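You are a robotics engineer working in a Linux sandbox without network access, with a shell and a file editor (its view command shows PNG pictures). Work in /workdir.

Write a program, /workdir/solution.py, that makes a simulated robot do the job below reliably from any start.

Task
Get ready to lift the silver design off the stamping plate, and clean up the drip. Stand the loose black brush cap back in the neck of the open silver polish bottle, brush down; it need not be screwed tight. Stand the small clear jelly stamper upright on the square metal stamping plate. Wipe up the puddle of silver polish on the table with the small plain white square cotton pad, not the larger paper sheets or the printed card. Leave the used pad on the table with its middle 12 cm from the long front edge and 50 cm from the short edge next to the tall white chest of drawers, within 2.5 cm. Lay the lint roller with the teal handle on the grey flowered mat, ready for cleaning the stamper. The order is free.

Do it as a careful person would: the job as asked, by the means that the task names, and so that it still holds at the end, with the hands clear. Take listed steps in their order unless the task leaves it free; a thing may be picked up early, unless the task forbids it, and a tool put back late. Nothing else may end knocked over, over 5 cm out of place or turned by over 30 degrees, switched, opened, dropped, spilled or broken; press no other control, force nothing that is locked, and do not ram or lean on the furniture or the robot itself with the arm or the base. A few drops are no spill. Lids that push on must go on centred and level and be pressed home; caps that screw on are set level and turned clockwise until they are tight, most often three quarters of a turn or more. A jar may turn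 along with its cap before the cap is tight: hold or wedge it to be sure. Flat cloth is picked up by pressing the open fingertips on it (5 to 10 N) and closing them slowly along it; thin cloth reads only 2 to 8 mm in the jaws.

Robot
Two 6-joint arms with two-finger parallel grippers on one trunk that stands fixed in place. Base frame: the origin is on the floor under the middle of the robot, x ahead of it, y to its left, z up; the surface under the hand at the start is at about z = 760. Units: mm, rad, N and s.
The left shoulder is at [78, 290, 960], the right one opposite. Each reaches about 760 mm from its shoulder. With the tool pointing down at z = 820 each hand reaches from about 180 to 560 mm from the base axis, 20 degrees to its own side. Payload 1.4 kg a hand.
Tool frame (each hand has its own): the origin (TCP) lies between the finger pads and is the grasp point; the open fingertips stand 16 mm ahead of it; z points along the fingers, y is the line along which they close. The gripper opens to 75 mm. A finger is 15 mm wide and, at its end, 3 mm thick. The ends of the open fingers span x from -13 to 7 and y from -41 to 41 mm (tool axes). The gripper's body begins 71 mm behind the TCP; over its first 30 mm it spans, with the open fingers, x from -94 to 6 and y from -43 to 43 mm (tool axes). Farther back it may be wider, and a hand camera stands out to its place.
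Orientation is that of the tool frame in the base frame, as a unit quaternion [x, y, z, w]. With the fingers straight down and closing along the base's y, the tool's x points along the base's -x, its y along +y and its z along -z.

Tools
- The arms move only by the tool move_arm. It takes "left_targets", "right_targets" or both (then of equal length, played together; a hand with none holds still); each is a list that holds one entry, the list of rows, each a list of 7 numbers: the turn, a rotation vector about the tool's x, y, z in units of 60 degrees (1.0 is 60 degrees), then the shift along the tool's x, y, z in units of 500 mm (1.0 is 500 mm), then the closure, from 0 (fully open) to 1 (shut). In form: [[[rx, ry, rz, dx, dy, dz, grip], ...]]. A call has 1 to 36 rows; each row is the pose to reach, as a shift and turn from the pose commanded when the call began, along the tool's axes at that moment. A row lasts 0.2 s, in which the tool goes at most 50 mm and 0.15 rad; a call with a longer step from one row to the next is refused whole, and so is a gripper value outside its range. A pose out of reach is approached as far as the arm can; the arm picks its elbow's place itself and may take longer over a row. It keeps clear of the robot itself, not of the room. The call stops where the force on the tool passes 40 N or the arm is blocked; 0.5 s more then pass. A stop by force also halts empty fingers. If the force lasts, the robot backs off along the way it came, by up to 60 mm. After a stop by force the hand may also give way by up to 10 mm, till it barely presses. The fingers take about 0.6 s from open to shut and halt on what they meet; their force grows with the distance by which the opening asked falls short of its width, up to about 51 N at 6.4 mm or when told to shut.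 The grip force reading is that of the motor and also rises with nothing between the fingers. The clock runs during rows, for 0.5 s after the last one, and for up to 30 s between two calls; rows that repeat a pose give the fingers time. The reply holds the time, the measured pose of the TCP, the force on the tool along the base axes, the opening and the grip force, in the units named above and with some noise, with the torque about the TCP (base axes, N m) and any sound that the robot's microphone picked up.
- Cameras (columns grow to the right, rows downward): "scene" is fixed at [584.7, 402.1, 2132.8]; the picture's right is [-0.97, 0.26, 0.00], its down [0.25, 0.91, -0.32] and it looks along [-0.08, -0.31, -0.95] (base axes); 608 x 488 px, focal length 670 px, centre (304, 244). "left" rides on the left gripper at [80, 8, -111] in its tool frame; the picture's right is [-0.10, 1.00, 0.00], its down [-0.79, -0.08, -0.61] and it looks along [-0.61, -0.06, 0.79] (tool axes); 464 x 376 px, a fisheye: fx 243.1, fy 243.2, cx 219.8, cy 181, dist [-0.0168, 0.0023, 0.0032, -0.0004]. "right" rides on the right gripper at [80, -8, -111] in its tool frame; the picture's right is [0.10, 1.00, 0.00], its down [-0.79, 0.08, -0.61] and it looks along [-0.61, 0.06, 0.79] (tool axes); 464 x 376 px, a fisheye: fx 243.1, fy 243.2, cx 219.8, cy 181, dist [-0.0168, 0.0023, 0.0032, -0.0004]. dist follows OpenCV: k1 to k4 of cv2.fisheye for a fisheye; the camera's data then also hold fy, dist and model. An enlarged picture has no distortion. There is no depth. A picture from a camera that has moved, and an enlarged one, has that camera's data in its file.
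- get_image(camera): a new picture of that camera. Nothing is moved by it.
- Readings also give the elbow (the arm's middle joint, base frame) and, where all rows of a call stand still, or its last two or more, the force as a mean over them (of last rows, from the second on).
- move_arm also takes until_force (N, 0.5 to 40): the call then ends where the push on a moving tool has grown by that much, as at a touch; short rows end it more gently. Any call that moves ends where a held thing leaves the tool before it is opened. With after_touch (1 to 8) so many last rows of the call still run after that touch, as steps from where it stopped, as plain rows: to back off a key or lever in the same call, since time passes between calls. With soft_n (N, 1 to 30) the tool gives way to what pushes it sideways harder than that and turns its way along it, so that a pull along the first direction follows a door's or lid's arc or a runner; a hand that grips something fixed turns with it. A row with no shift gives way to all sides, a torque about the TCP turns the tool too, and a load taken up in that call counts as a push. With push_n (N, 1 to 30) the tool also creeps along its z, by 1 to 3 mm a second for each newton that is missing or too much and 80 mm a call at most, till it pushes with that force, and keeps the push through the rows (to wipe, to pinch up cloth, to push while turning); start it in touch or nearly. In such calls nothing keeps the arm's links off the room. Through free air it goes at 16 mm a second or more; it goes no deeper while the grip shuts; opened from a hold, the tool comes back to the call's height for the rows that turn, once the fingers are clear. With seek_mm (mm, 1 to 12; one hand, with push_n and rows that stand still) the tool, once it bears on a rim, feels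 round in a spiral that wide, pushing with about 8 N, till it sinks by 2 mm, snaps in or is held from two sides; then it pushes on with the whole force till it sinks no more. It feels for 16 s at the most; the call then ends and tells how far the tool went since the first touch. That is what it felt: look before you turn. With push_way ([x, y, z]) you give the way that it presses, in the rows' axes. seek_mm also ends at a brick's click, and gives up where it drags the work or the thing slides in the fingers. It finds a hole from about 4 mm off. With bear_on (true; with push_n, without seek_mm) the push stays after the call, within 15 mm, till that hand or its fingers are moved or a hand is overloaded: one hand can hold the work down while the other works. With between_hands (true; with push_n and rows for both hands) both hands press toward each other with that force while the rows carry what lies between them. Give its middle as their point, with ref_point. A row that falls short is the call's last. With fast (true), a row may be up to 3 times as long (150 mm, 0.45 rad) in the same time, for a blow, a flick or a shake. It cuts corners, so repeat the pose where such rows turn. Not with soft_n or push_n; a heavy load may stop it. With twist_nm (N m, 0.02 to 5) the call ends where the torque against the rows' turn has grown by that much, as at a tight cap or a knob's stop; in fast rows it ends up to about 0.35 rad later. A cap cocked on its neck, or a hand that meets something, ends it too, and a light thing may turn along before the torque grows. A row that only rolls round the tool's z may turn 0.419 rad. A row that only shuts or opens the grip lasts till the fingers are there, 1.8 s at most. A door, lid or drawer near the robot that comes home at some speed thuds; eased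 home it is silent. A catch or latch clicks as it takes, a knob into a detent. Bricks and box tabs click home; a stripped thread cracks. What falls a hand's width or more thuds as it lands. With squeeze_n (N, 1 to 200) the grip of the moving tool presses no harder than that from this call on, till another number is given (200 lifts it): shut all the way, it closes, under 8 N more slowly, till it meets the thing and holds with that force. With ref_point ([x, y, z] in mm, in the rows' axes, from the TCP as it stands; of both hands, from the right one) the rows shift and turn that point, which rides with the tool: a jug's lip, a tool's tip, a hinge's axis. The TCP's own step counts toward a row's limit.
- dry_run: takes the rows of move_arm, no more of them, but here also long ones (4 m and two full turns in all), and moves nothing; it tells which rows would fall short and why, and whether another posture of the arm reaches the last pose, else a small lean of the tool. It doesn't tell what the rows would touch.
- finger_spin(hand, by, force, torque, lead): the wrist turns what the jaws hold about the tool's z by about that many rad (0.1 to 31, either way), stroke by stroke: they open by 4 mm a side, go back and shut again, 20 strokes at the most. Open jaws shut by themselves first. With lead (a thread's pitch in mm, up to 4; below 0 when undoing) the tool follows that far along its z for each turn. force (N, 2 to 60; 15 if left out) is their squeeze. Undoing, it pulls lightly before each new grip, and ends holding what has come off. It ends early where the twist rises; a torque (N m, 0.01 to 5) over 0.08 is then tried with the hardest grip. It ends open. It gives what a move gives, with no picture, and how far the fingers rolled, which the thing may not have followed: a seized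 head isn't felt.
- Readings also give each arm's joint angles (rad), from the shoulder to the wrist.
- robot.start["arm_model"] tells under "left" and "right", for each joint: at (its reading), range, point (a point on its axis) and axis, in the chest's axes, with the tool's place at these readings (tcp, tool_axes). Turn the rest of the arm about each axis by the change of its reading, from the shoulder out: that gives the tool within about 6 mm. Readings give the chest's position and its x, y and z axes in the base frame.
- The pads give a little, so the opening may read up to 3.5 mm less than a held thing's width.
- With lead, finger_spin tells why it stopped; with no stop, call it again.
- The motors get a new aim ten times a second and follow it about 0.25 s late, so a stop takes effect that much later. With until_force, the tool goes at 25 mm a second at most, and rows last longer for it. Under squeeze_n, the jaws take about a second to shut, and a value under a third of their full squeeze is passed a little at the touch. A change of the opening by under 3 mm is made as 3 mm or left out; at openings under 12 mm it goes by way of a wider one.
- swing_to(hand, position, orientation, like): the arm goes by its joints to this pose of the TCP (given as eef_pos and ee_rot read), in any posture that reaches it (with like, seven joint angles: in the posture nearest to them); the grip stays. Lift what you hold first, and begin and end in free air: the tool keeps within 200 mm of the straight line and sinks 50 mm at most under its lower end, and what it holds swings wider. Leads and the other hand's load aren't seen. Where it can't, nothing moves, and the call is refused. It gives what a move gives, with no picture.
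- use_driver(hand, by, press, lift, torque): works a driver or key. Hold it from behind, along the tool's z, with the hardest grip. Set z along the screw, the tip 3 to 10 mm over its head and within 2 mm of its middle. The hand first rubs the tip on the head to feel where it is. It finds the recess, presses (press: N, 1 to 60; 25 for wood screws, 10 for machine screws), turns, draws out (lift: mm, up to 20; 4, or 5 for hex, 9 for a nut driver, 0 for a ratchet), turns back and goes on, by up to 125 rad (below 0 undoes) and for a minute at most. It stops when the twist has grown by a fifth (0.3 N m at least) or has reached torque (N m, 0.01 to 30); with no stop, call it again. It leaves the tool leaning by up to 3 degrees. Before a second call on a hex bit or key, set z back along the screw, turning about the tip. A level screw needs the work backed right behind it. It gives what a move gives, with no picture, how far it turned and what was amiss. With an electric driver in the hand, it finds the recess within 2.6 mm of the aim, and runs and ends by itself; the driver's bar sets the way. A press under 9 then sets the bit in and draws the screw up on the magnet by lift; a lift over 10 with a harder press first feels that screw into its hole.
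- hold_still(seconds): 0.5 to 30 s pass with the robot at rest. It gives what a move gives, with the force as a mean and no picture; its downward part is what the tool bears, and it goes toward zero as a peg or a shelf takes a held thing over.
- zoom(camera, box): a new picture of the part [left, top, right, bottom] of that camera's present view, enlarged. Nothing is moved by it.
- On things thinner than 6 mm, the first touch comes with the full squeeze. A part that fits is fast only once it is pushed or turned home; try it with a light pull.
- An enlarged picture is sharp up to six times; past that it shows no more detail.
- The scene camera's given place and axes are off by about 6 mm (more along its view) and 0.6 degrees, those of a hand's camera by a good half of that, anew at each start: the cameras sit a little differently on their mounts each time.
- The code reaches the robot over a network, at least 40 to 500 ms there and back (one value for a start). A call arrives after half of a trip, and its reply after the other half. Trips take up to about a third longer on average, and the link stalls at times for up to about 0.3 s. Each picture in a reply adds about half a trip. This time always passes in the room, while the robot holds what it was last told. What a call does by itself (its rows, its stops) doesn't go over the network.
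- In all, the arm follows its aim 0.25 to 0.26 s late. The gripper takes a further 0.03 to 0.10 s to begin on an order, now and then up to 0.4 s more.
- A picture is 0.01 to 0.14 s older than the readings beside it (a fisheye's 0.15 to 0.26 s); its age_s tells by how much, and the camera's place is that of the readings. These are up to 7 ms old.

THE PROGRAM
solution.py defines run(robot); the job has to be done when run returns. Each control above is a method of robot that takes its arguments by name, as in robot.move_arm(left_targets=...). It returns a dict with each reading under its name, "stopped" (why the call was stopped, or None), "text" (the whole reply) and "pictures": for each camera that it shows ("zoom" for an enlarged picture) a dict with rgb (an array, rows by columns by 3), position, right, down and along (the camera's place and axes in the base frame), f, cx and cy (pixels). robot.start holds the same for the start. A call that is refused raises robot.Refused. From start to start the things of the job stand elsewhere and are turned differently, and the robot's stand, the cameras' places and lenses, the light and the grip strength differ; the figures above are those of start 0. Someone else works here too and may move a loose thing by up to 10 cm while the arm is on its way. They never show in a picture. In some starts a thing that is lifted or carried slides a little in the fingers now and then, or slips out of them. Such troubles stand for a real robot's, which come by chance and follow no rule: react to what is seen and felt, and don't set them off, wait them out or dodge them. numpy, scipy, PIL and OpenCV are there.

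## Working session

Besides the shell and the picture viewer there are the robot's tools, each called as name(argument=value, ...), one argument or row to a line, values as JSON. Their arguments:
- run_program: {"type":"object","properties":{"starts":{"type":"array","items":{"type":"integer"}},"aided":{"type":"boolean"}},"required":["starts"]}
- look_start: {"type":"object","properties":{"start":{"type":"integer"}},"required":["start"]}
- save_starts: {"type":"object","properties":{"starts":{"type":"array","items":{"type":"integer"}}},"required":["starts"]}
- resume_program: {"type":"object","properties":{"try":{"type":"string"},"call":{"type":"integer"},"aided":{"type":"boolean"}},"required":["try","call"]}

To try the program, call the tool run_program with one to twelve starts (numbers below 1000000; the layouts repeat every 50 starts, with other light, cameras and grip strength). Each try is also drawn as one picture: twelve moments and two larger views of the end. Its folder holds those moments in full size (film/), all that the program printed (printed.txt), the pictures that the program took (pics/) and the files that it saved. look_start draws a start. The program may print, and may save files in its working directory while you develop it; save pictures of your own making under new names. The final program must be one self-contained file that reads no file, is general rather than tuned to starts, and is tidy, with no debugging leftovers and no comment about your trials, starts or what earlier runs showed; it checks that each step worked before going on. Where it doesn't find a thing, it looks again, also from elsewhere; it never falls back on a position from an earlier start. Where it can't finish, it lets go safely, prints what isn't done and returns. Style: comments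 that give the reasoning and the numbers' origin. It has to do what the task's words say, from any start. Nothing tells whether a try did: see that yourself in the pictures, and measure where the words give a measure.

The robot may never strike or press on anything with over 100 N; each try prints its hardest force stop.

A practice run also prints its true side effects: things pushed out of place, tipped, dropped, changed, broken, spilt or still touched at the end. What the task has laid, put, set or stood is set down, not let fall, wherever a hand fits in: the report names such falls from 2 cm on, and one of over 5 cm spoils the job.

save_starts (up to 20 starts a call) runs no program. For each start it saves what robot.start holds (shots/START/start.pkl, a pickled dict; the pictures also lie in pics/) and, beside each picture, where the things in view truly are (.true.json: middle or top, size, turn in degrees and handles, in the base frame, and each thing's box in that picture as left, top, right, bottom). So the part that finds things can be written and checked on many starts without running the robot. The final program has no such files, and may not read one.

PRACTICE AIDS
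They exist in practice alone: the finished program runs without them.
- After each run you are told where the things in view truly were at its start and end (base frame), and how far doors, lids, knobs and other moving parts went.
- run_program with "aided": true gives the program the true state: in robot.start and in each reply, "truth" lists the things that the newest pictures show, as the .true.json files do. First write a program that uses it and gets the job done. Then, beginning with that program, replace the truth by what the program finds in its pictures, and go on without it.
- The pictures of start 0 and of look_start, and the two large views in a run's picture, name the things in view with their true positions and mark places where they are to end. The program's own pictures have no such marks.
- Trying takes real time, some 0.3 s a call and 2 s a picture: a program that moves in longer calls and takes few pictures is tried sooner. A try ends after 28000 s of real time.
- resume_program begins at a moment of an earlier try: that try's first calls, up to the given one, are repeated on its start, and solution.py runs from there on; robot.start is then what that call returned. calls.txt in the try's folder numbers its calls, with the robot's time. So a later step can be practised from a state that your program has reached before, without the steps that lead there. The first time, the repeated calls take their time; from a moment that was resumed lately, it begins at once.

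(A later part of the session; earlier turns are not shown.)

View /workdir/v/a.png

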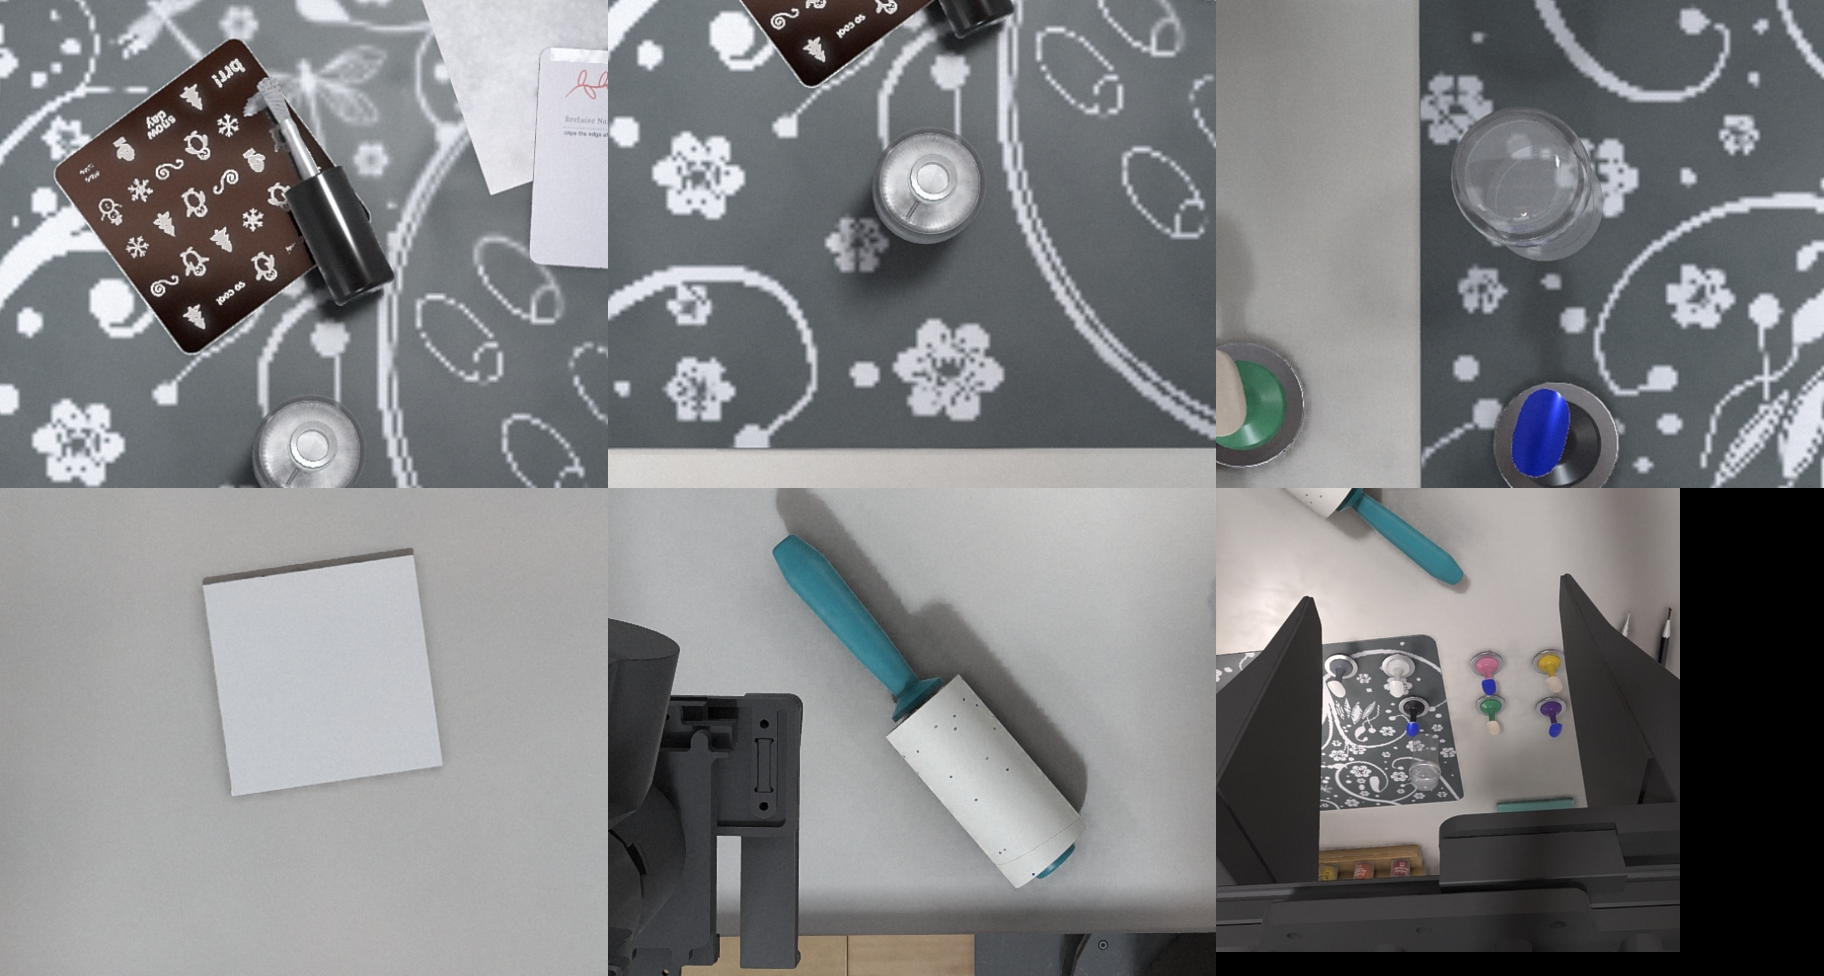

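View /workdir/v/c.png

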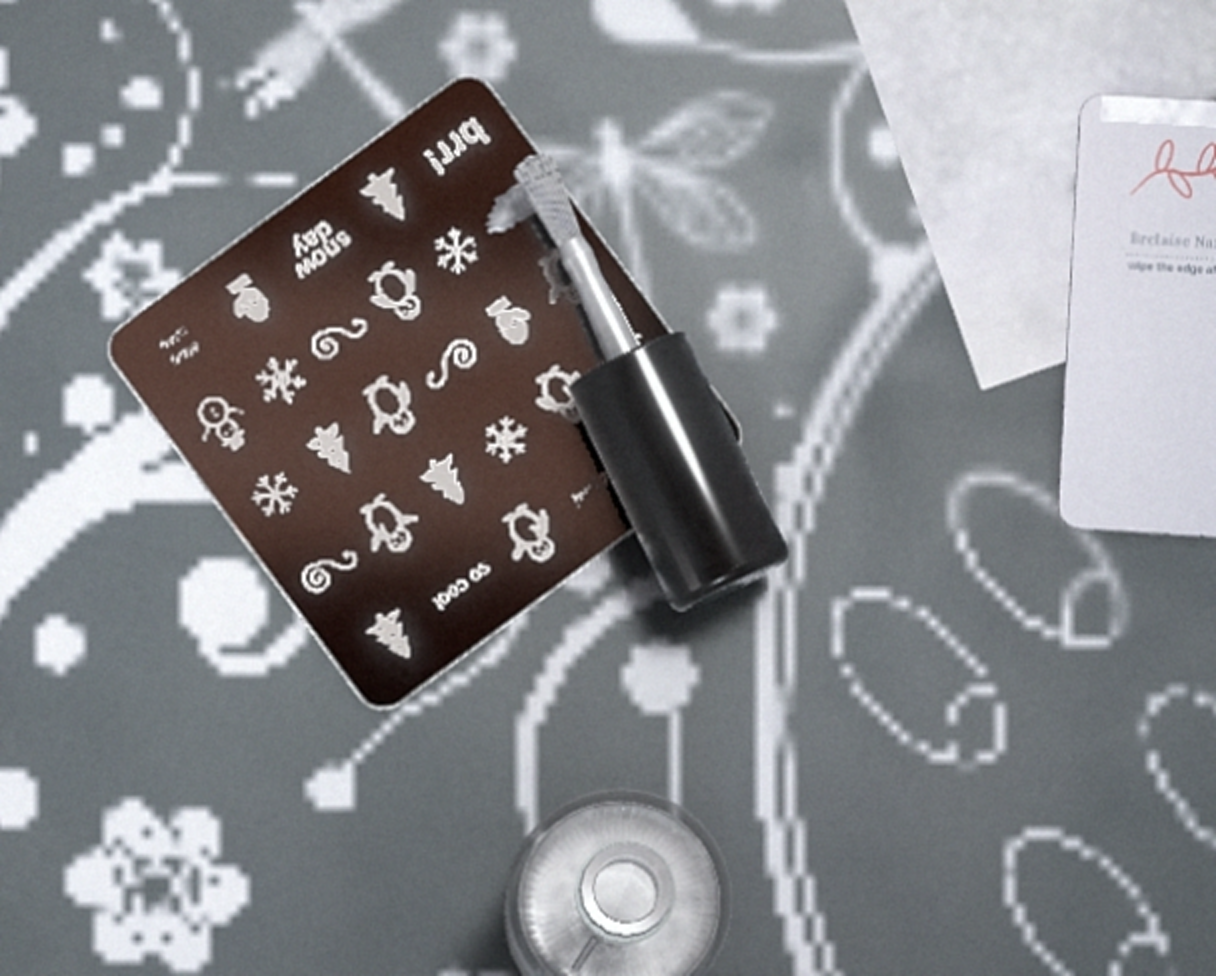

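View /workdir/runs/004_start2/film.png

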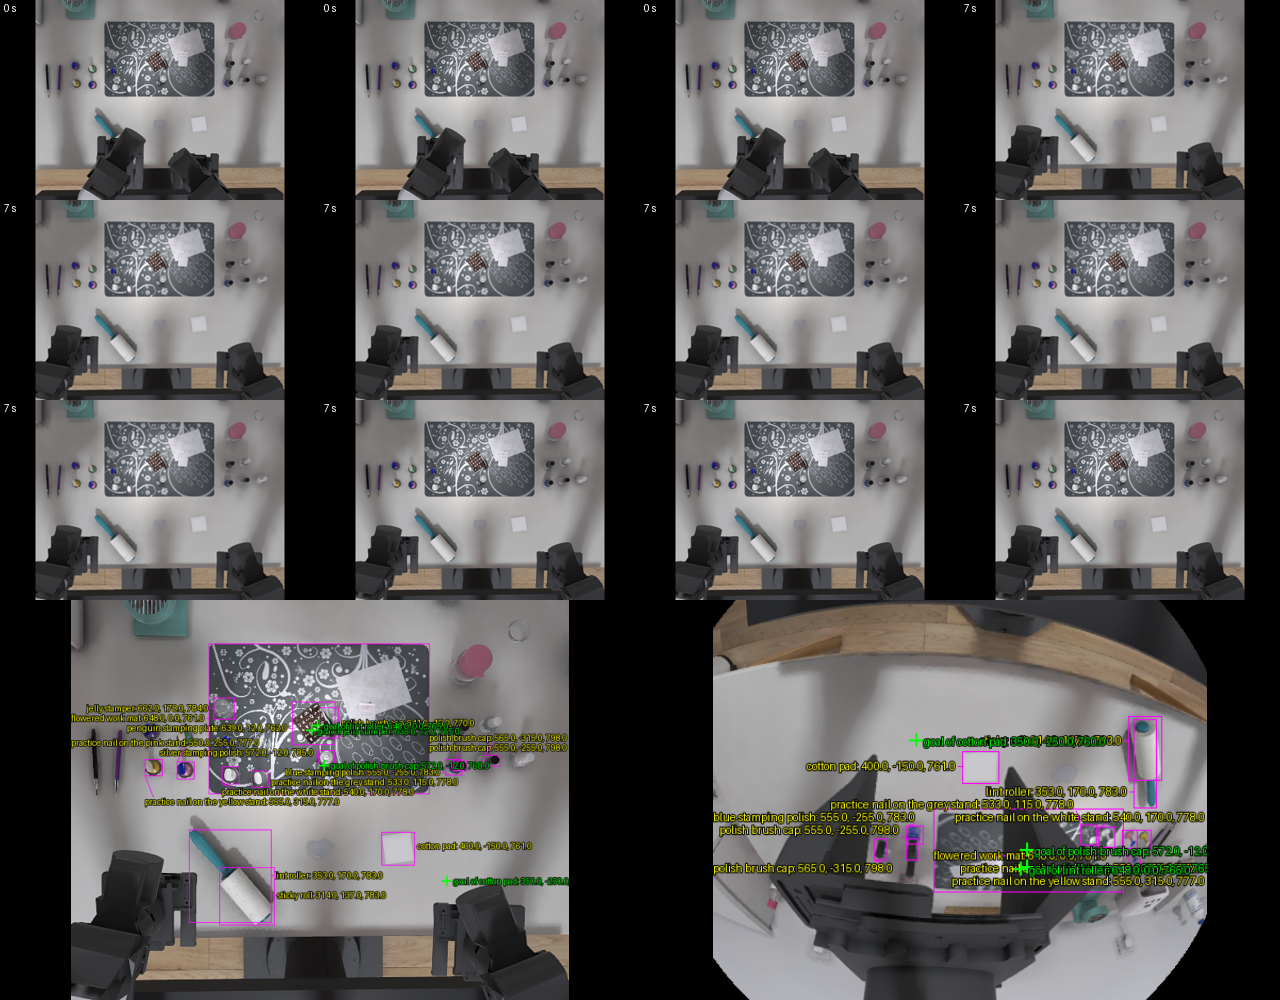

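```bash
cd /workdir; cat > kin0.py <<'E'
from tools import *
from scipy.spatial.transform import Rotation as Rot
def poe(m,q):
    R=np.eye(3);t=np.zeros(3);pts=[]
    for i in range(7):
        a=np.array(m['axis'][i]);p=np.array(m['point'][i])
        pts.append((R@p+t,R@a))
        if np.linalg.norm(a)<.5: continue
        Ri=Rot.from_rotvec(a/np.linalg.norm(a)*(q[i]-m['at'][i])).as_matrix()
        t=t+R@(p-Ri@p);R=R@Ri
    return R@np.array(m['tcp'])+t,R@np.array(m['tool_axes']).T,pts
np.set_printoptions(precision=3,suppress=True,linewidth=150)
for s in [0,1,5,7]:
  for h in ['left','right']:
    m=start(s)['arm_model'][h]
    p,R,pts=poe(m,[0,0,0,0,0,np.pi/2,0])
    print(s,h,p,R.T.ravel())
    if s<2:
      for a in pts: print('   ',a)
E
python3 kin0.py
```

```text
0 left [ 63.979 299.965 749.384] [ 1.  0.  0. -0.  1.  0. -0. -0.  1.]
    (array([ 60. , 300. , -40.9]), array([ 0.,  0., -1.]))
    (array([ 80.008, 299.958,  -0.   ]), array([-0.,  1.,  0.]))
    (array([ 80.008, 299.958,  -0.   ]), array([0., 0., 0.]))
    (array([ 80.004, 299.926, 263.994]), array([-0.,  1., -0.]))
    (array([ 19.958, 299.984, 509.007]), array([-0.,  1., -0.]))
    (array([-19.542, 299.971, 583.039]), array([-1., -0., -0.]))
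    (array([ 20.   , 299.984, 618.308]), array([ 0.,  0., -1.]))
0 right [  64.044 -300.025  749.381] [ 1. -0.  0.  0.  1.  0.  0. -0.  1.]
    (array([  60. , -300. ,  -40.9]), array([0., 0., 1.]))
    (array([  79.958, -299.974,   -0.   ]), array([-0.,  1.,  0.]))
    (array([  79.958, -299.974,   -0.   ]), array([0., 0., 0.]))
    (array([  79.975, -300.039,  264.059]), array([-0.,  1., -0.]))
    (array([  20.   , -300.007,  509.077]), array([-0.,  1., -0.]))
    (array([ -19.522, -299.995,  583.137]), array([1., 0., 0.]))
    (array([  20.026, -300.081,  618.381]), array([ 0., -0.,  1.]))
1 left [ 64.006 299.942 749.319] [ 1.  0. -0. -0.  1. -0.  0.  0.  1.]
    (array([ 60. , 300. , -40.9]), array([ 0.,  0., -1.]))
    (array([ 80.008, 299.958,  -0.   ]), array([0., 1., 0.]))
    (array([ 80.008, 299.958,  -0.   ]), array([0., 0., 0.]))
    (array([ 80.049, 299.939, 263.957]), array([ 0.,  1., -0.]))
    (array([ 19.981, 299.991, 508.958]), array([0., 1., 0.]))
    (array([-19.486, 300.05 , 583.025]), array([-1.,  0.,  0.]))
    (array([ 20.06 , 299.986, 618.261]), array([-0., -0., -1.]))
1 right [  63.884 -300.059  749.275] [ 1. -0.  0. -0.  1.  0. -0. -0.  1.]
    (array([  60. , -300. ,  -40.9]), array([0., 0., 1.]))
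    (array([  80.014, -299.948,    0.   ]), array([-0.,  1.,  0.]))
    (array([  80.014, -299.948,    0.   ]), array([0., 0., 0.]))
    (array([  79.94 , -299.985,  263.995]), array([-0.,  1.,  0.]))
    (array([  19.982, -300.027,  509.028]), array([-0.,  1., -0.]))
    (array([ -19.59 , -300.003,  582.937]), array([1., 0., 0.]))
    (array([  19.917, -299.98 ,  618.33 ]), array([-0., -0.,  1.]))
5 left [ 63.998 299.98  749.305] [ 1.  0. -0.  0.  1.  0.  0. -0.  1.]
5 right [  64.012 -300.041  749.296] [ 1. -0.  0.  0.  1. -0. -0.  0.  1.]
7 left [ 64.141 300.043 749.238] [ 1. -0. -0.  0.  1.  0.  0.  0.  1.]
7 right [  64.118 -300.029  749.293] [ 1.  0. -0. -0.  1. -0.  0.  0.  1.]
```

```bash
cd /workdir; cat > lib.py <<'E'
import numpy as np, cv2, pickle, time
from scipy.spatial.transform import Rotation as Rot
np.set_printoptions(precision=2,suppress=True,linewidth=170)
SIGN={'left':-1.0,'right':1.0}
LO=np.array([-2.583,-1.536,0.035,-1.536,0.035,-2.059]);HI=np.array([3.019,2.059,3.054,1.536,3.107,2.059])
UP,FORE,BEND=264.0,np.hypot(60,245),np.arctan2(60,245)
def rx(a): c,s=np.cos(a),np.sin(a); return np.array([[1,0,0],[0,c,-s],[0,s,c]])
def ry(a): c,s=np.cos(a),np.sin(a); return np.array([[c,0,s],[0,1,0],[-s,0,c]])
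def rz(a): c,s=np.cos(a),np.sin(a); return np.array([[c,-s,0],[s,c,0],[0,0,1]])
def base(h): return np.array([60,-300*SIGN[h],960.])
def fk(h,q):
    s=SIGN[h];R=rz(s*q[0]);p=base(h)+R@[20,0,0]
    R=R@ry(q[1]);e=p+R@[0,0,264]
    R=R@ry(q[2]);w=e+R@[-60,0,245]
    R=R@ry(q[3]);c=w+R@[0,0,74]
    R=R@rx(s*(q[4]-np.pi/2))@rz(s*q[5])
    return c+R@[44,0,166.3],R,(p,e,w,c)
def ik(h,p,R):
    """vectorised; returns q (...,6), slack mm"""
    s=SIGN[h];p=np.asarray(p,float)
    x,z=R[...,:,0],R[...,:,2]
    c=p-44*x-166.3*z-base(h)
    az=np.arctan2(c[...,1],c[...,0]);ca,sa=np.cos(az),np.sin(az)
    zr,zl=z[...,0]*ca+z[...,1]*sa,-z[...,0]*sa+z[...,1]*ca
    pitch=np.arctan2(zr,z[...,2])%(2*np.pi)
    yaw=-np.arcsin(np.clip(zl,-1,1))
    r=np.hypot(c[...,0],c[...,1])-20-74*np.sin(pitch);hh=c[...,2]-74*np.cos(pitch)
    d=np.hypot(r,hh)
    el=np.arccos(np.clip((d*d-UP**2-FORE**2)/(2*UP*FORE),-1,1))
    q2=np.arctan2(r,hh)-np.arctan2(FORE*np.sin(el),UP+FORE*np.cos(el))
    q4=el+BEND
    x0=np.stack([np.cos(pitch)*ca,np.cos(pitch)*sa,-np.sin(pitch)],-1)
    y0=np.cross(z,x0)
    roll=np.arctan2((x*y0).sum(-1),(x*x0).sum(-1))
    q=np.stack([s*az,q2,q4,pitch-q2-q4,np.pi/2+s*yaw,s*roll],-1)
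    return q,UP+FORE-d
def margin(q): return np.minimum(q-LO,HI-q).min(-1)
def tool(az,tilt,roll=0.):
    """degrees: lean outward by tilt toward azimuth az, roll about tool z"""
    return rz(np.radians(az))@ry(np.pi-np.radians(tilt))@rz(np.radians(roll))
def proj(p,P):
    d=np.asarray(P,float)-p['position'];x,y,z=d@p['right'],d@p['down'],d@p['along']
    if p.get('model')=='fisheye':
        r=np.hypot(x,y)+1e-9;t=np.arctan2(r,z);k=p['dist'];td=t*(1+k[0]*t**2+k[1]*t**4+k[2]*t**6+k[3]*t**8)
        return np.stack([p['cx']+p['f']*td*x/r,p['cy']+p['fy']*td*y/r],-1)
    return np.stack([p['cx']+p['f']*x/z,p['cy']+p['f']*y/z],-1)
class Bot:
    def __init__(s,robot):
        s.r=robot;s.last=dict(robot.start);s.grip={'left':0.,'right':0.};s.log=[]
    def up(s,r):
        if 'left_eef_pos' in r: s.last=r
        return r
    def pose(s,h): return np.array(s.last[h+'_eef_pos']),Rot.from_quat(s.last[h+'_ee_rot']).as_matrix()
    def q(s,h): return np.delete(np.array(s.last[h+'_joint angles']),2)
    def rows(s,h,path,grip=None):
        p0,R0=s.pose(h);g=s.grip[h] if grip is None else grip;s.grip[h]=g
        return [[*(Rot.from_matrix(R0.T@R).as_rotvec()/(np.pi/3)),*(R0.T@(p-p0)/500),g] for p,R in path]
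    def line(s,h,p,R=None,step=35,grip=None,hold=0,**kw):
        p0,R0=s.pose(h);R=R0 if R is None else R;p=np.array(p,float)
        rv=Rot.from_matrix(R0.T@R).as_rotvec()
        n=int(max(1,np.ceil(np.linalg.norm(p-p0)/step),np.ceil(np.linalg.norm(rv)/0.12)))
        path=[(p0+(p-p0)*k/n,R0@Rot.from_rotvec(rv*k/n).as_matrix()) for k in range(1,n+1)]
        path+=[path[-1]]*hold
        return s.up(s.r.move_arm(**{h+'_targets':[np.array(s.rows(h,path,grip)).tolist()]},**kw))
    def joint(s,h,p,R,**kw):
        q0=s.q(h);q1,sl=ik(h,p,R);assert sl>0 and margin(q1)>0,(q1,sl)
        pa,Ra,_=fk(h,q0)
        for n in range(1,37):
            path=[fk(h,q0+(q1-q0)*k/n)[:2] for k in range(n+1)]
            if all(np.linalg.norm(a[0]-b[0])<42 and Rot.from_matrix(a[1].T@b[1]).magnitude()<.13 for a,b in zip(path,path[1:])): break
        return s.up(s.r.move_arm(**{h+'_targets':[np.array(s.rows(h,path[1:])).tolist()]},**kw))
    def zoom(s,cam,box):
        r=s.r.zoom(camera=cam,box=[float(b) for b in box]);p=r['pictures']['zoom'];s.keep(p,r,cam);return p
    def pic(s,cam):
        r=s.r.get_image(camera=cam);p=r['pictures'][cam];s.keep(p,r,cam);return p
    def keep(s,p,r,cam):
        s.log.append(dict(pic=p,cam=cam,truth=r.get('truth'),state={k:v for k,v in s.last.items() if k not in('pictures','text','truth')}))
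    def zoom_at(s,P,w):
        u,v=proj(s.r.start['pictures']['scene'],P)
        u=np.clip(u,w,608-w);v=np.clip(v,w*.8,488-w*.8)
        return s.zoom('scene',[u-w,v-w*.8,u+w,v+w*.8])
    def dump(s): pickle.dump(s.log,open('log.pkl','wb'))
def things(r):
    T={}
    for o in r['truth']:
        if o['name']=='polish brush cap' and o['tilt']<30 and o['centre'][1]<-150: continue
        T[o['name']]=o
    return T
E
python3 -c "
from lib import *
from tools import *
for s in [0,7]:
  d=start(s)
  for h in ['left','right']:
    q=np.delete(d[h+'_joint angles'],2);p,R,_=fk(h,q)
    print(p,d[h+'_eef_pos'],Rot.from_matrix(R).as_quat(),d[h+'_ee_rot'],ik(h,p,R),q)
q=np.array([.3,.5,1.2,.7,1.1,.8])
for h in ['left','right']:
    p,R,_=fk(h,q);print(ik(h,p,R))
"
cat > solution.py <<'E'
import sys; sys.path.insert(0,'/workdir')
from lib import *
def run(robot):
    b=Bot(robot);T=things(robot.start);m=np.array(T['flowered work mat']['centre'])
    b.joint('left',[280,420,1000],tool(20,0));b.joint('right',[280,-420,1000],tool(-20,0))
    for dx in (-70,70):
        for dy in (-140,0,140):
            b.zoom_at(m+[dx,dy,0],65)
    # side views of the gripper
    for roll in (90,0):
        R=tool(-25,90,roll);p=np.array([600,50,1000.])
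        r=b.joint('left',p,R);print(r['text'])
        b.zoom_at(p-R[:,2]*100,130)
    b.line('left',p,grip=1,hold=3)
    b.zoom_at(p-R[:,2]*100,130);b.pic('left');b.zoom('left',[170,100,270,200])
    b.line('left',p,grip=0,hold=3)
    b.zoom('left',[110,80,330,220])
    # camera poses over the mat
    for h,sg in (('left',1),('right',-1)):
        for (x,y,z,t,roll) in [(520,80,900,20,0),(620,20,900,45,0),(620,20,860,45,0),(620,20,860,45,30),(620,20,860,45,-30),(660,150,860,50,0),(560,50,860,30,0),(560,50,900,30,90),(560,50,900,30,-90)]:
            y*=sg;az=np.degrees(np.arctan2(y-300*sg,x-60))
            try: r=b.joint(h,[x,y,z],tool(az,t,roll))
            except AssertionError as e: print('skip',e);continue
            print(h,(x,y,z,t,roll),r['stopped'],r[h+'_eef_pos'],np.degrees(Rot.from_matrix(tool(az,t,roll).T@b.pose(h)[1]).as_rotvec()),r[h+'_contact_force'])
            b.pic(h);b.zoom(h,[120,60,320,260])
        b.joint(h,[280,420*sg,1000],tool(20*sg,0))
    b.dump()
E
```

```text
[ 300.76  142.09 1000.1 ] [300.9, 141.9, 999.9] [ 0.  1. -0.  0.] [0.001, 1.0, -0.002, 0.0] (array([0.5 , 0.2 , 1.52, 1.41, 1.57, 0.5 ]), np.float64(102.08018346768512)) [0.5  0.2  1.52 1.41 1.57 0.5 ]
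[262.01 -76.27 999.24] [262.1, -76.3, 999.3] [-0.  1. -0.  0.] [-0.002, 1.0, -0.004, 0.0] (array([0.74, 0.24, 1.48, 1.43, 1.58, 0.74]), np.float64(95.7026788844297)) [0.74 0.24 1.48 1.43 1.58 0.74]
[ 255.88   97.6  1024.9 ] [256.1, 97.5, 1024.8] [0. 1. 0. 0.] [0.002, 1.0, 0.002, 0.003] (array([0.7 , 0.17, 1.46, 1.51, 1.58, 0.7 ]), np.float64(92.58321520812137)) [0.7  0.17 1.46 1.51 1.58 0.7 ]
[261.43 -80.67 999.9 ] [261.1, -80.3, 999.7] [-0.  1.  0.  0.] [-0.002, 1.0, 0.0, 0.002] (array([0.73, 0.22, 1.5 , 1.42, 1.57, 0.73]), np.float64(99.47667764248871)) [0.73 0.22 1.5  1.42 1.57 0.73]
(array([0.3, 0.5, 1.2, 0.7, 1.1, 0.8]), np.float64(58.2851667290102))
(array([0.3, 0.5, 1.2, 0.7, 1.1, 0.8]), np.float64(58.2851667290102))
```

run_program(
  starts=[2],
  aided=true,
)

```text
start 2: the program ran to its end; ended at 90 s after 74 calls; force stops 0; side effects: none; picture: runs/005_start2/film.png
truly, at the start (base frame, mm): polish brush cap middle [641.0, -15.0, 770.0], turned 32.0 degrees; silver stamping polish middle [572.0, -12.0, 785.0], turned 156.0 degrees; jelly stamper middle [662.0, 178.0, 784.0], turned -6.0 degrees; penguin stamping plate middle [639.0, 12.0, 762.0], turned 126.0 degrees; cotton pad middle [400.0, -150.0, 761.0], its own corners [[369.0, -127.0, 761.0], [377.0, -181.0, 761.0], [431.0, -173.0, 761.0], [423.0, -119.0, 761.0]], 100% lying open; table front strip top [355.0, 0.0, 760.0], turned -90.0 degrees; lint roller middle [353.0, 170.0, 783.0], turned -140.0 degrees; flowered work mat middle [648.0, 0.0, 761.0], turned -90.0 degrees; sticky roll middle [314.0, 137.0, 783.0], turned to -0.0 degrees (shut 0.0, open 360.0); practice nail on the grey stand middle [533.0, 115.0, 778.0], turned -78.0 degrees; practice nail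 on the white stand middle [540.0, 170.0, 778.0], turned -95.0 degrees; practice nail on the pink stand middle [550.0, 255.0, 777.0], turned -86.0 degrees; practice nail on the black stand middle [600.0, 175.0, 778.0], turned -104.0 degrees; polish brush cap middle [555.0, -255.0, 798.0], turned -115.0 degrees; practice nail on the yellow stand middle [555.0, 315.0, 777.0], turned -68.0 degrees; practice nail on the green stand middle [610.0, 255.0, 777.0], turned -77.0 degrees
truly, at the end (base frame, mm): polish brush cap middle [641.0, -15.0, 770.0], turned 32.0 degrees; silver stamping polish middle [572.0, -12.0, 785.0], turned 156.0 degrees; jelly stamper middle [662.0, 178.0, 784.0], turned -6.0 degrees; penguin stamping plate middle [639.0, 12.0, 762.0], turned 126.0 degrees; cotton pad middle [400.0, -150.0, 761.0], its own corners [[369.0, -127.0, 761.0], [377.0, -181.0, 761.0], [431.0, -173.0, 761.0], [423.0, -119.0, 761.0]], 100% lying open; table front strip top [355.0, 0.0, 760.0], turned -90.0 degrees; lint roller middle [353.0, 170.0, 783.0], turned -140.0 degrees; flowered work mat middle [648.0, 0.0, 761.0], turned -90.0 degrees; polish brush cap middle [570.0, -380.0, 798.0], turned -59.0 degrees; polish brush cap middle [565.0, -315.0, 798.0], turned -101.0 degrees; sticky roll middle [314.0, 137.0, 783.0], turned to -0.0 degrees (shut 0.0, open 360.0); gel polish bottle middle [570.0, -380.0, 783.0], turned -59.0 degrees; polish brush cap middle [555.0, -255.0, 798.0], turned -115.0 degrees; practice nail on the yellow stand middle [555.0, 315.0, 777.0], turned -68.0 degrees; white stamping polish middle [565.0, -315.0, 783.0], turned -101.0 degrees; clean-up brush middle [565.0, 423.0, 764.0], turned 3.0 degrees
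truly, parts that move: sticky roll turns from 0 (shut) to 360 (open) degrees: -0 at the start, -0 to -0 on the way, -0 at the end; jelly stamper head slides from 0 (shut) to 4 (open) mm: -0 at the start, -0 to -0 on the way, -0 at the end; dispenser lid turns from 0 (shut) to 125 (open) degrees: 0 at the start, 0 to 0 on the way, 0 at the end
est axes: [[1.0, 0.0, 0.0], [0.0, 1.0, 0.0], [0.0, 0.0, 1.0]]
time: 16.1
left_eef_pos: [598.7, 50.8, 984.1]
left_ee_rot: [0.157, 0.696, -0.144, 0.686]
left_contact_force: [-1.5, -0.2, -2.0]
left_torque: [0.03, -0.11, 0.05]
left_width: 75.0
left_grip_force: 0.2
left_joint angles: [0.436, 0.536, 0.0, 1.936, -0.883, 1.578, -0.016]
left_elbow: [200.0, 235.0, 1187.0]
right_eef_pos: [282.1, -421.8, 998.7]
right_ee_rot: [0.174, 0.985, -0.001, -0.001]
right_contact_force: [2.3, -1.1, 1.3]
right_torque: [-0.06, -0.02, -0.02]
right_width: 75.0
right_grip_force: 0.1
right_joint angles: [-0.478, 0.096, 0.0, 1.651, 1.396, 1.574, -0.126]
right_elbow: [99.9, -321.0, 1223.1]
left joints allow a turn about the tool's z of: [1.92, -1.92]
chest position: [-0.1, -0.1, 960.1]
chest axes: [[1.0, 0.0, 0.0], [0.0, 1.0, 0.0], [0.0, 0.0, 1.0]]
left (520, 80, 900, 20, 0) None [522.9, 81.9, 910.2] [-0.07 -1.03 -0.16] [-5.4, 2.0, -0.6]
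left (620, 20, 900, 45, 0) None [619.2, 19.4, 902.5] [ 0.29  0.1  -0.3 ] [7.4, -2.2, 1.9]
left (620, 20, 860, 45, 0) None [620.7, 18.4, 861.2] [ 0.17 -0.65 -0.16] [6.4, -3.0, 1.5]
left (620, 20, 860, 45, 30) None [620.2, 20.2, 857.5] [ 0.28  0.36 -0.25] [3.3, -1.0, 1.2]
left (620, 20, 860, 45, -30) None [617.1, 18.9, 851.7] [-0.58  0.64  0.92] [7.0, -3.4, 1.1]
left (660, 150, 860, 50, 0) None [658.6, 150.6, 853.0] [ 0.26  0.52 -0.5 ] [-0.5, -1.0, -1.4]
left (560, 50, 860, 30, 0) None [559.3, 50.2, 862.1] [-0.12 -0.35  0.07] [-7.3, 4.4, -2.1]
left (560, 50, 900, 30, 90) None [561.5, 50.9, 899.2] [ 0.4   0.34 -0.33] [5.1, -3.6, -0.5]
left (560, 50, 900, 30, -90) None [560.2, 48.4, 900.5] [-0.06  0.08  0.94] [11.0, -5.1, 0.6]
right (520, -80, 900, 20, 0) None [519.0, -82.2, 905.3] [-0.13 -0.33 -0.12] [-1.1, -0.2, -0.5]
right (620, -20, 900, 45, 0) None [619.8, -17.7, 901.3] [ 0.22 -0.02 -0.06] [1.5, -0.2, 1.0]
right (620, -20, 860, 45, 0) None [622.4, -16.6, 863.8] [ 0.26 -0.66 -0.02] [7.4, 3.5, 1.9]
right (620, -20, 860, 45, 30) None [618.2, -20.7, 849.1] [ 0.51  0.83 -0.48] [3.9, 2.4, -0.8]
right (620, -20, 860, 45, -30) None [619.1, -22.4, 854.3] [-0.71  0.15  0.89] [11.2, 6.0, 0.0]
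right (660, -150, 860, 50, 0) None [659.3, -149.1, 862.5] [ 0.17  0.12 -0.87] [11.1, 2.6, -0.9]
right (560, -50, 860, 30, 0) None [559.5, -51.6, 863.1] [-0.03 -1.01  0.17] [0.3, -1.4, -1.5]
right (560, -50, 900, 30, 90) None [561.9, -45.7, 897.5] [ 0.75 -0.11 -0.26] [9.9, 3.1, 0.2]
right (560, -50, 900, 30, -90) None [561.5, -54.0, 899.9] [ 0.19 -0.32  0.84] [9.6, 5.1, 1.2]
```

```bash
cd /workdir; cat > side.py <<'E'
from tools import *
from lib import *
L=pickle.load(open('runs/005_start2/log.pkl','rb'))
out=[]
for k,(ax) in zip([6,7,8],[0,1,1]):
    e=L[k];p=np.array(e['state']['left_eef_pos']);R=Rot.from_quat(e['state']['left_ee_rot']).as_matrix()
    s=2.0
    zz,aa=np.meshgrid(np.arange(-260,40,1/s),np.arange(-130,130,1/s))
    P=p+zz[...,None]*R[:,2]+aa[...,None]*R[:,ax]
    uv=proj(e['pic'],P).astype(np.float32)
    im=cv2.remap(e['pic']['rgb'],uv[...,0],uv[...,1],cv2.INTER_CUBIC)
    im=(255*(im/255.)**.6).astype(np.uint8)
    for z in range(-260,40,20):
        cv2.line(im,(int((z+260)*s),0),(int((z+260)*s),520),(255,0,0) if z else (0,255,0),1);cv2.putText(im,str(z),(int((z+260)*s),12),0,.35,(255,255,0))
    for a in range(-120,130,20):
        cv2.line(im,(0,int((a+130)*s)),(600,int((a+130)*s)),(255,0,0) if a else (0,255,0),1);cv2.putText(im,str(a),(0,int((a+130)*s)),0,.35,(255,255,0))
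    out.append(im)
save('v/a.png',grid(out+[L[6]['pic']['rgb'],L[7]['pic']['rgb'],L[8]['pic']['rgb']],3))
save('v/b.png',grid([e['pic']['rgb'] for e in L[9:21]],4))
E
python3 side.py
```

```text
(no output)
```

View /workdir/v/a.png

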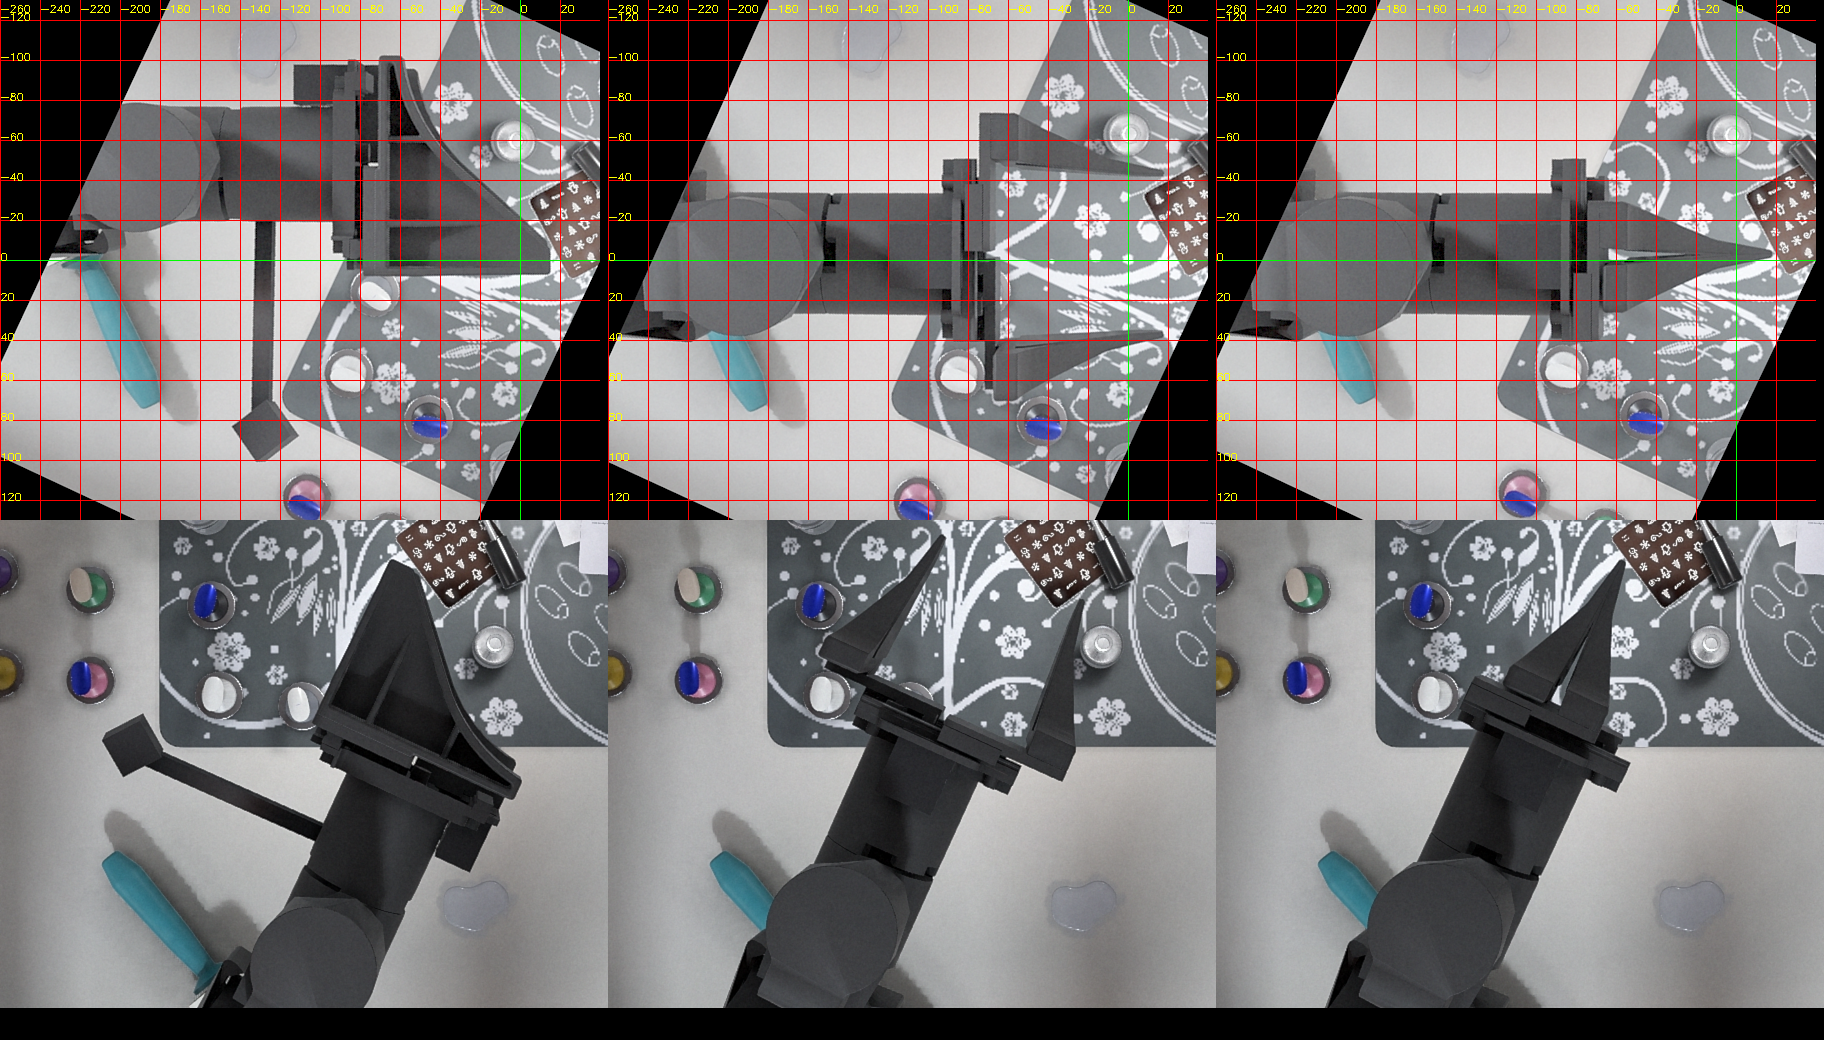

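View /workdir/v/b.png

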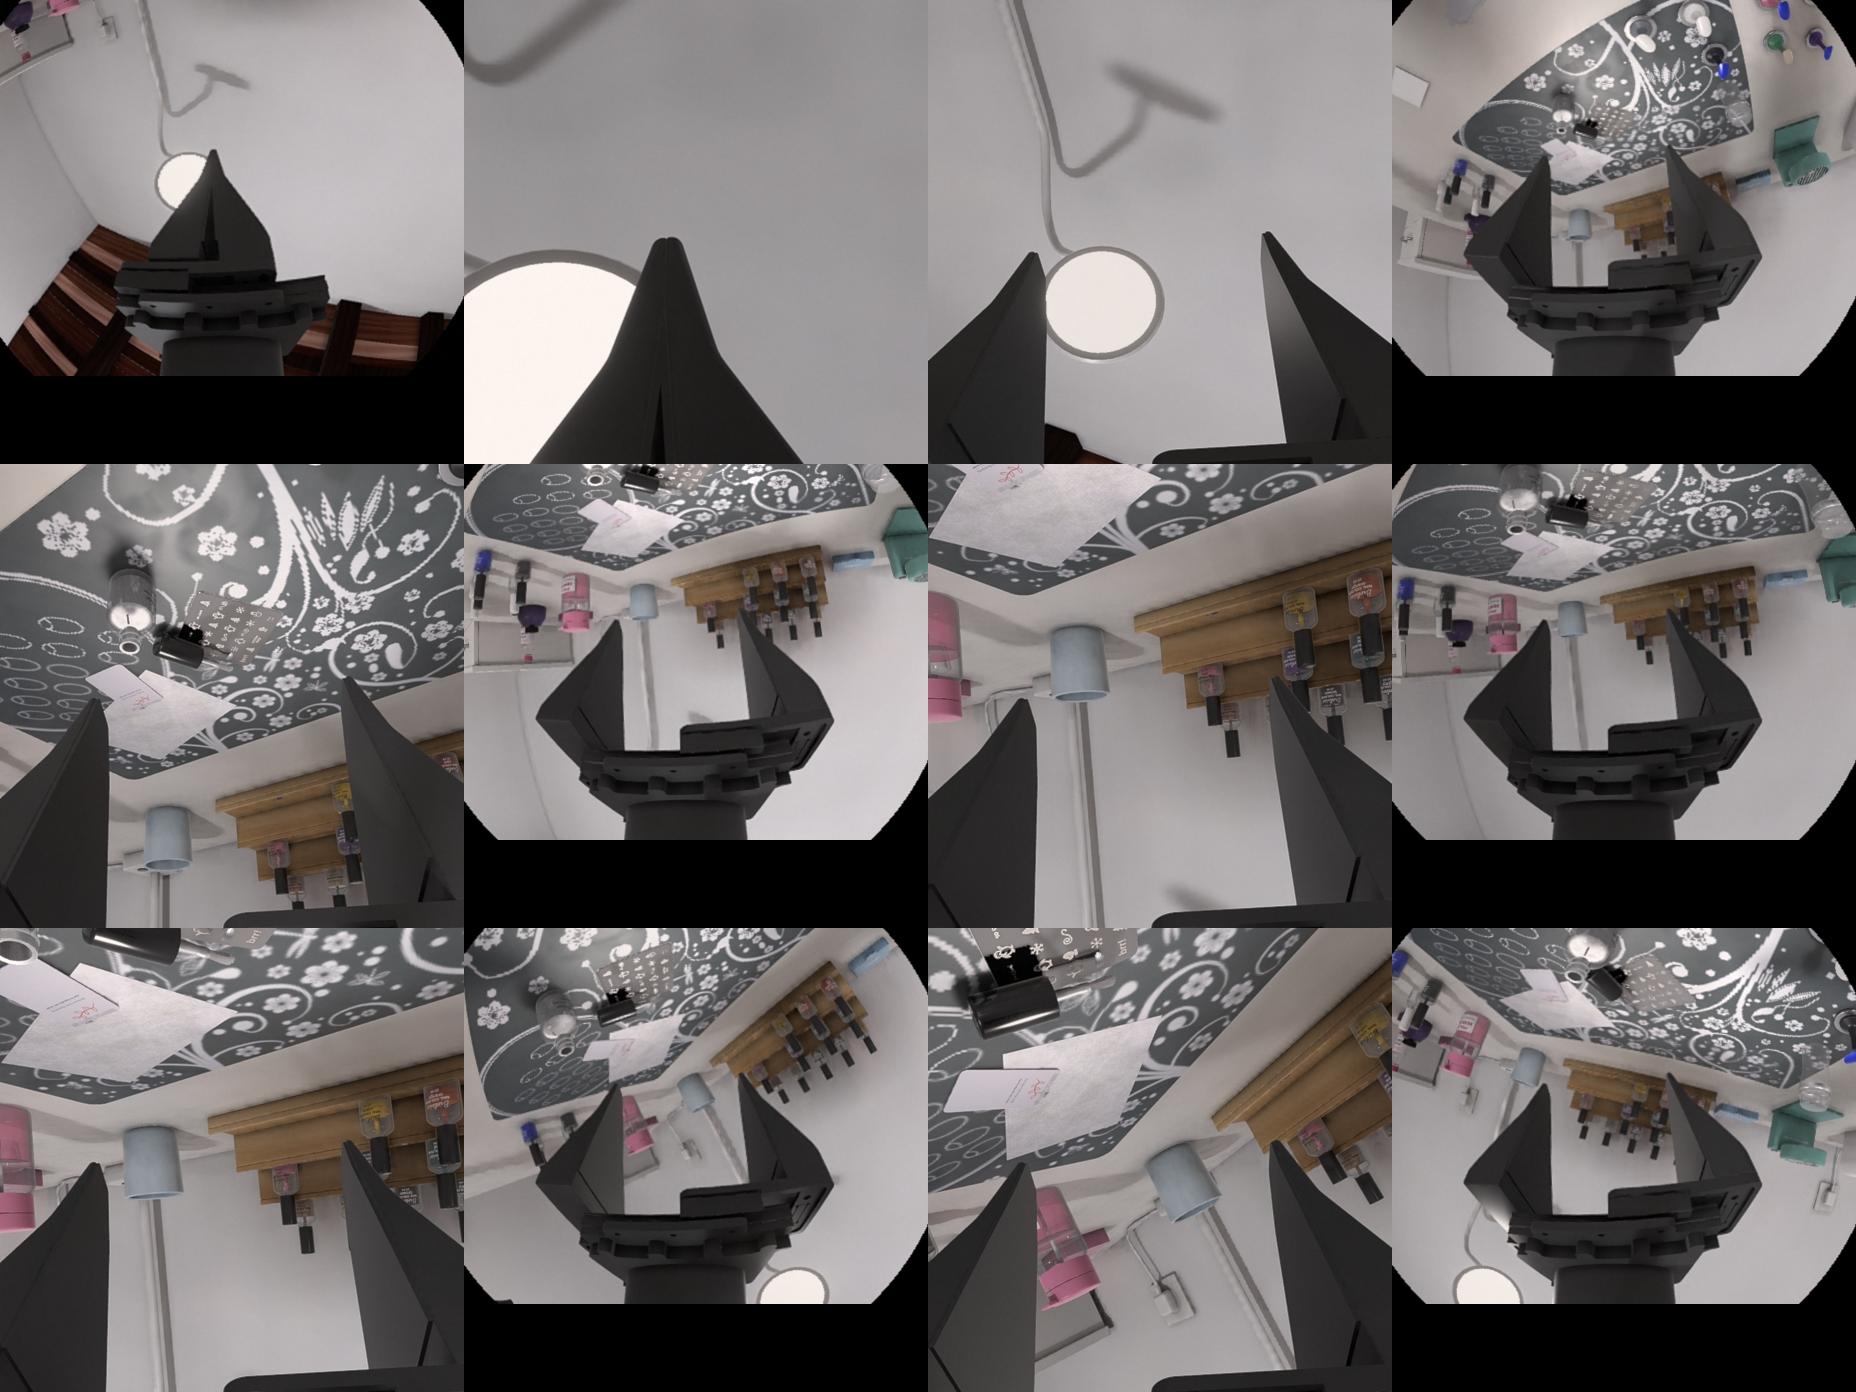

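```bash
cd /workdir; cat > vis0.py <<'E'
from lib import *
from tools import *
from scipy.optimize import least_squares
from scipy import ndimage as ndi
class Cam:
    def __init__(s,p):
        s.rgb=p['rgb'];s.C=np.array(p['position'],float)
        u,_,vt=np.linalg.svd(np.stack([p['right'],p['down'],p['along']],1));s.R=u@vt
        s.f,s.fy,s.c=p['f'],p.get('fy',p['f']),np.array([p['cx'],p['cy']])
        s.k=p['dist'] if p.get('model')=='fisheye' else None
    def moved(s,v):
        import copy;o=copy.copy(s);o.R=s.R@Rot.from_rotvec(v[:3]).as_matrix();o.C=s.C+v[3:];return o
    def px(s,P):
        d=(np.asarray(P,float)-s.C)@s.R
        if s.k is None: return d[...,:2]/np.maximum(d[...,2:],1e-6)*s.f+s.c+OFF
        r=np.hypot(d[...,0],d[...,1])+1e-9;t=np.arctan2(r,d[...,2]);k=s.k;t2=t*t
        td=t*(1+t2*(k[0]+t2*(k[1]+t2*(k[2]+t2*k[3]))))
        return d[...,:2]*(td/r)[...,None]*[s.f,s.fy]+s.c+OFF
    def ray(s,uv):
        n=(np.asarray(uv,float)-s.c-OFF)/[s.f,s.fy]
        if s.k is None: d=np.concatenate([n,np.ones_like(n[...,:1])],-1)
        else:
            td=np.linalg.norm(n,axis=-1,keepdims=True)+1e-9;t=td;k=s.k
            for _ in range(4): t2=t*t;t=td/(1+t2*(k[0]+t2*(k[1]+t2*(k[2]+t2*k[3]))))
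            d=np.concatenate([n/td*np.sin(t),np.cos(t)],-1)
        return d@s.R.T
    def hit(s,uv,z):
        d=s.ray(uv);return s.C+d*((z-s.C[2])/np.minimum(d[...,2:],-1e-6))
    def at(s,P,img=None):
        uv=s.px(P).astype(np.float32)
        return cv2.remap(s.rgb if img is None else img,uv[...,0],uv[...,1],cv2.INTER_LINEAR)
    def sees(s,P,m=1):
        uv=s.px(P);h,w=s.rgb.shape[:2];return (uv[...,0]>m)&(uv[...,0]<w-1-m)&(uv[...,1]>m)&(uv[...,1]<h-1-m)
OFF=-0.5
def plane(c,hx,hy,res,z):
    yy,xx=np.meshgrid(np.arange(-hy,hy,res),np.arange(-hx,hx,res))
    return np.stack([c[0]+xx,c[1]+yy,np.full_like(xx,z)],-1)
def mosaic(cams,P):
    out=np.zeros(P.shape[:2]+(3,),np.float32);W=np.zeros(P.shape[:2],np.float32)
    for c in cams:
        uv=c.px(P);h,w=c.rgb.shape[:2]
        wt=np.clip(np.minimum(np.minimum(uv[...,0],w-1-uv[...,0]),np.minimum(uv[...,1],h-1-uv[...,1])),0,30)
        out+=c.at(P)*wt[...,None];W+=wt
    return (out/np.maximum(W,1e-6)[...,None]).astype(np.uint8)
if __name__=='__main__':
    L=pickle.load(open('runs/005_start2/log.pkl','rb'))
    cams=[Cam(e['pic']) for e in L[:6]]
    m=np.array([648,0,761.])
    P=plane(m,165,235,0.4,761)
    save('v/a.png',mosaic(cams,P))
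E
python3 vis0.py
```

```text
(no output)
```

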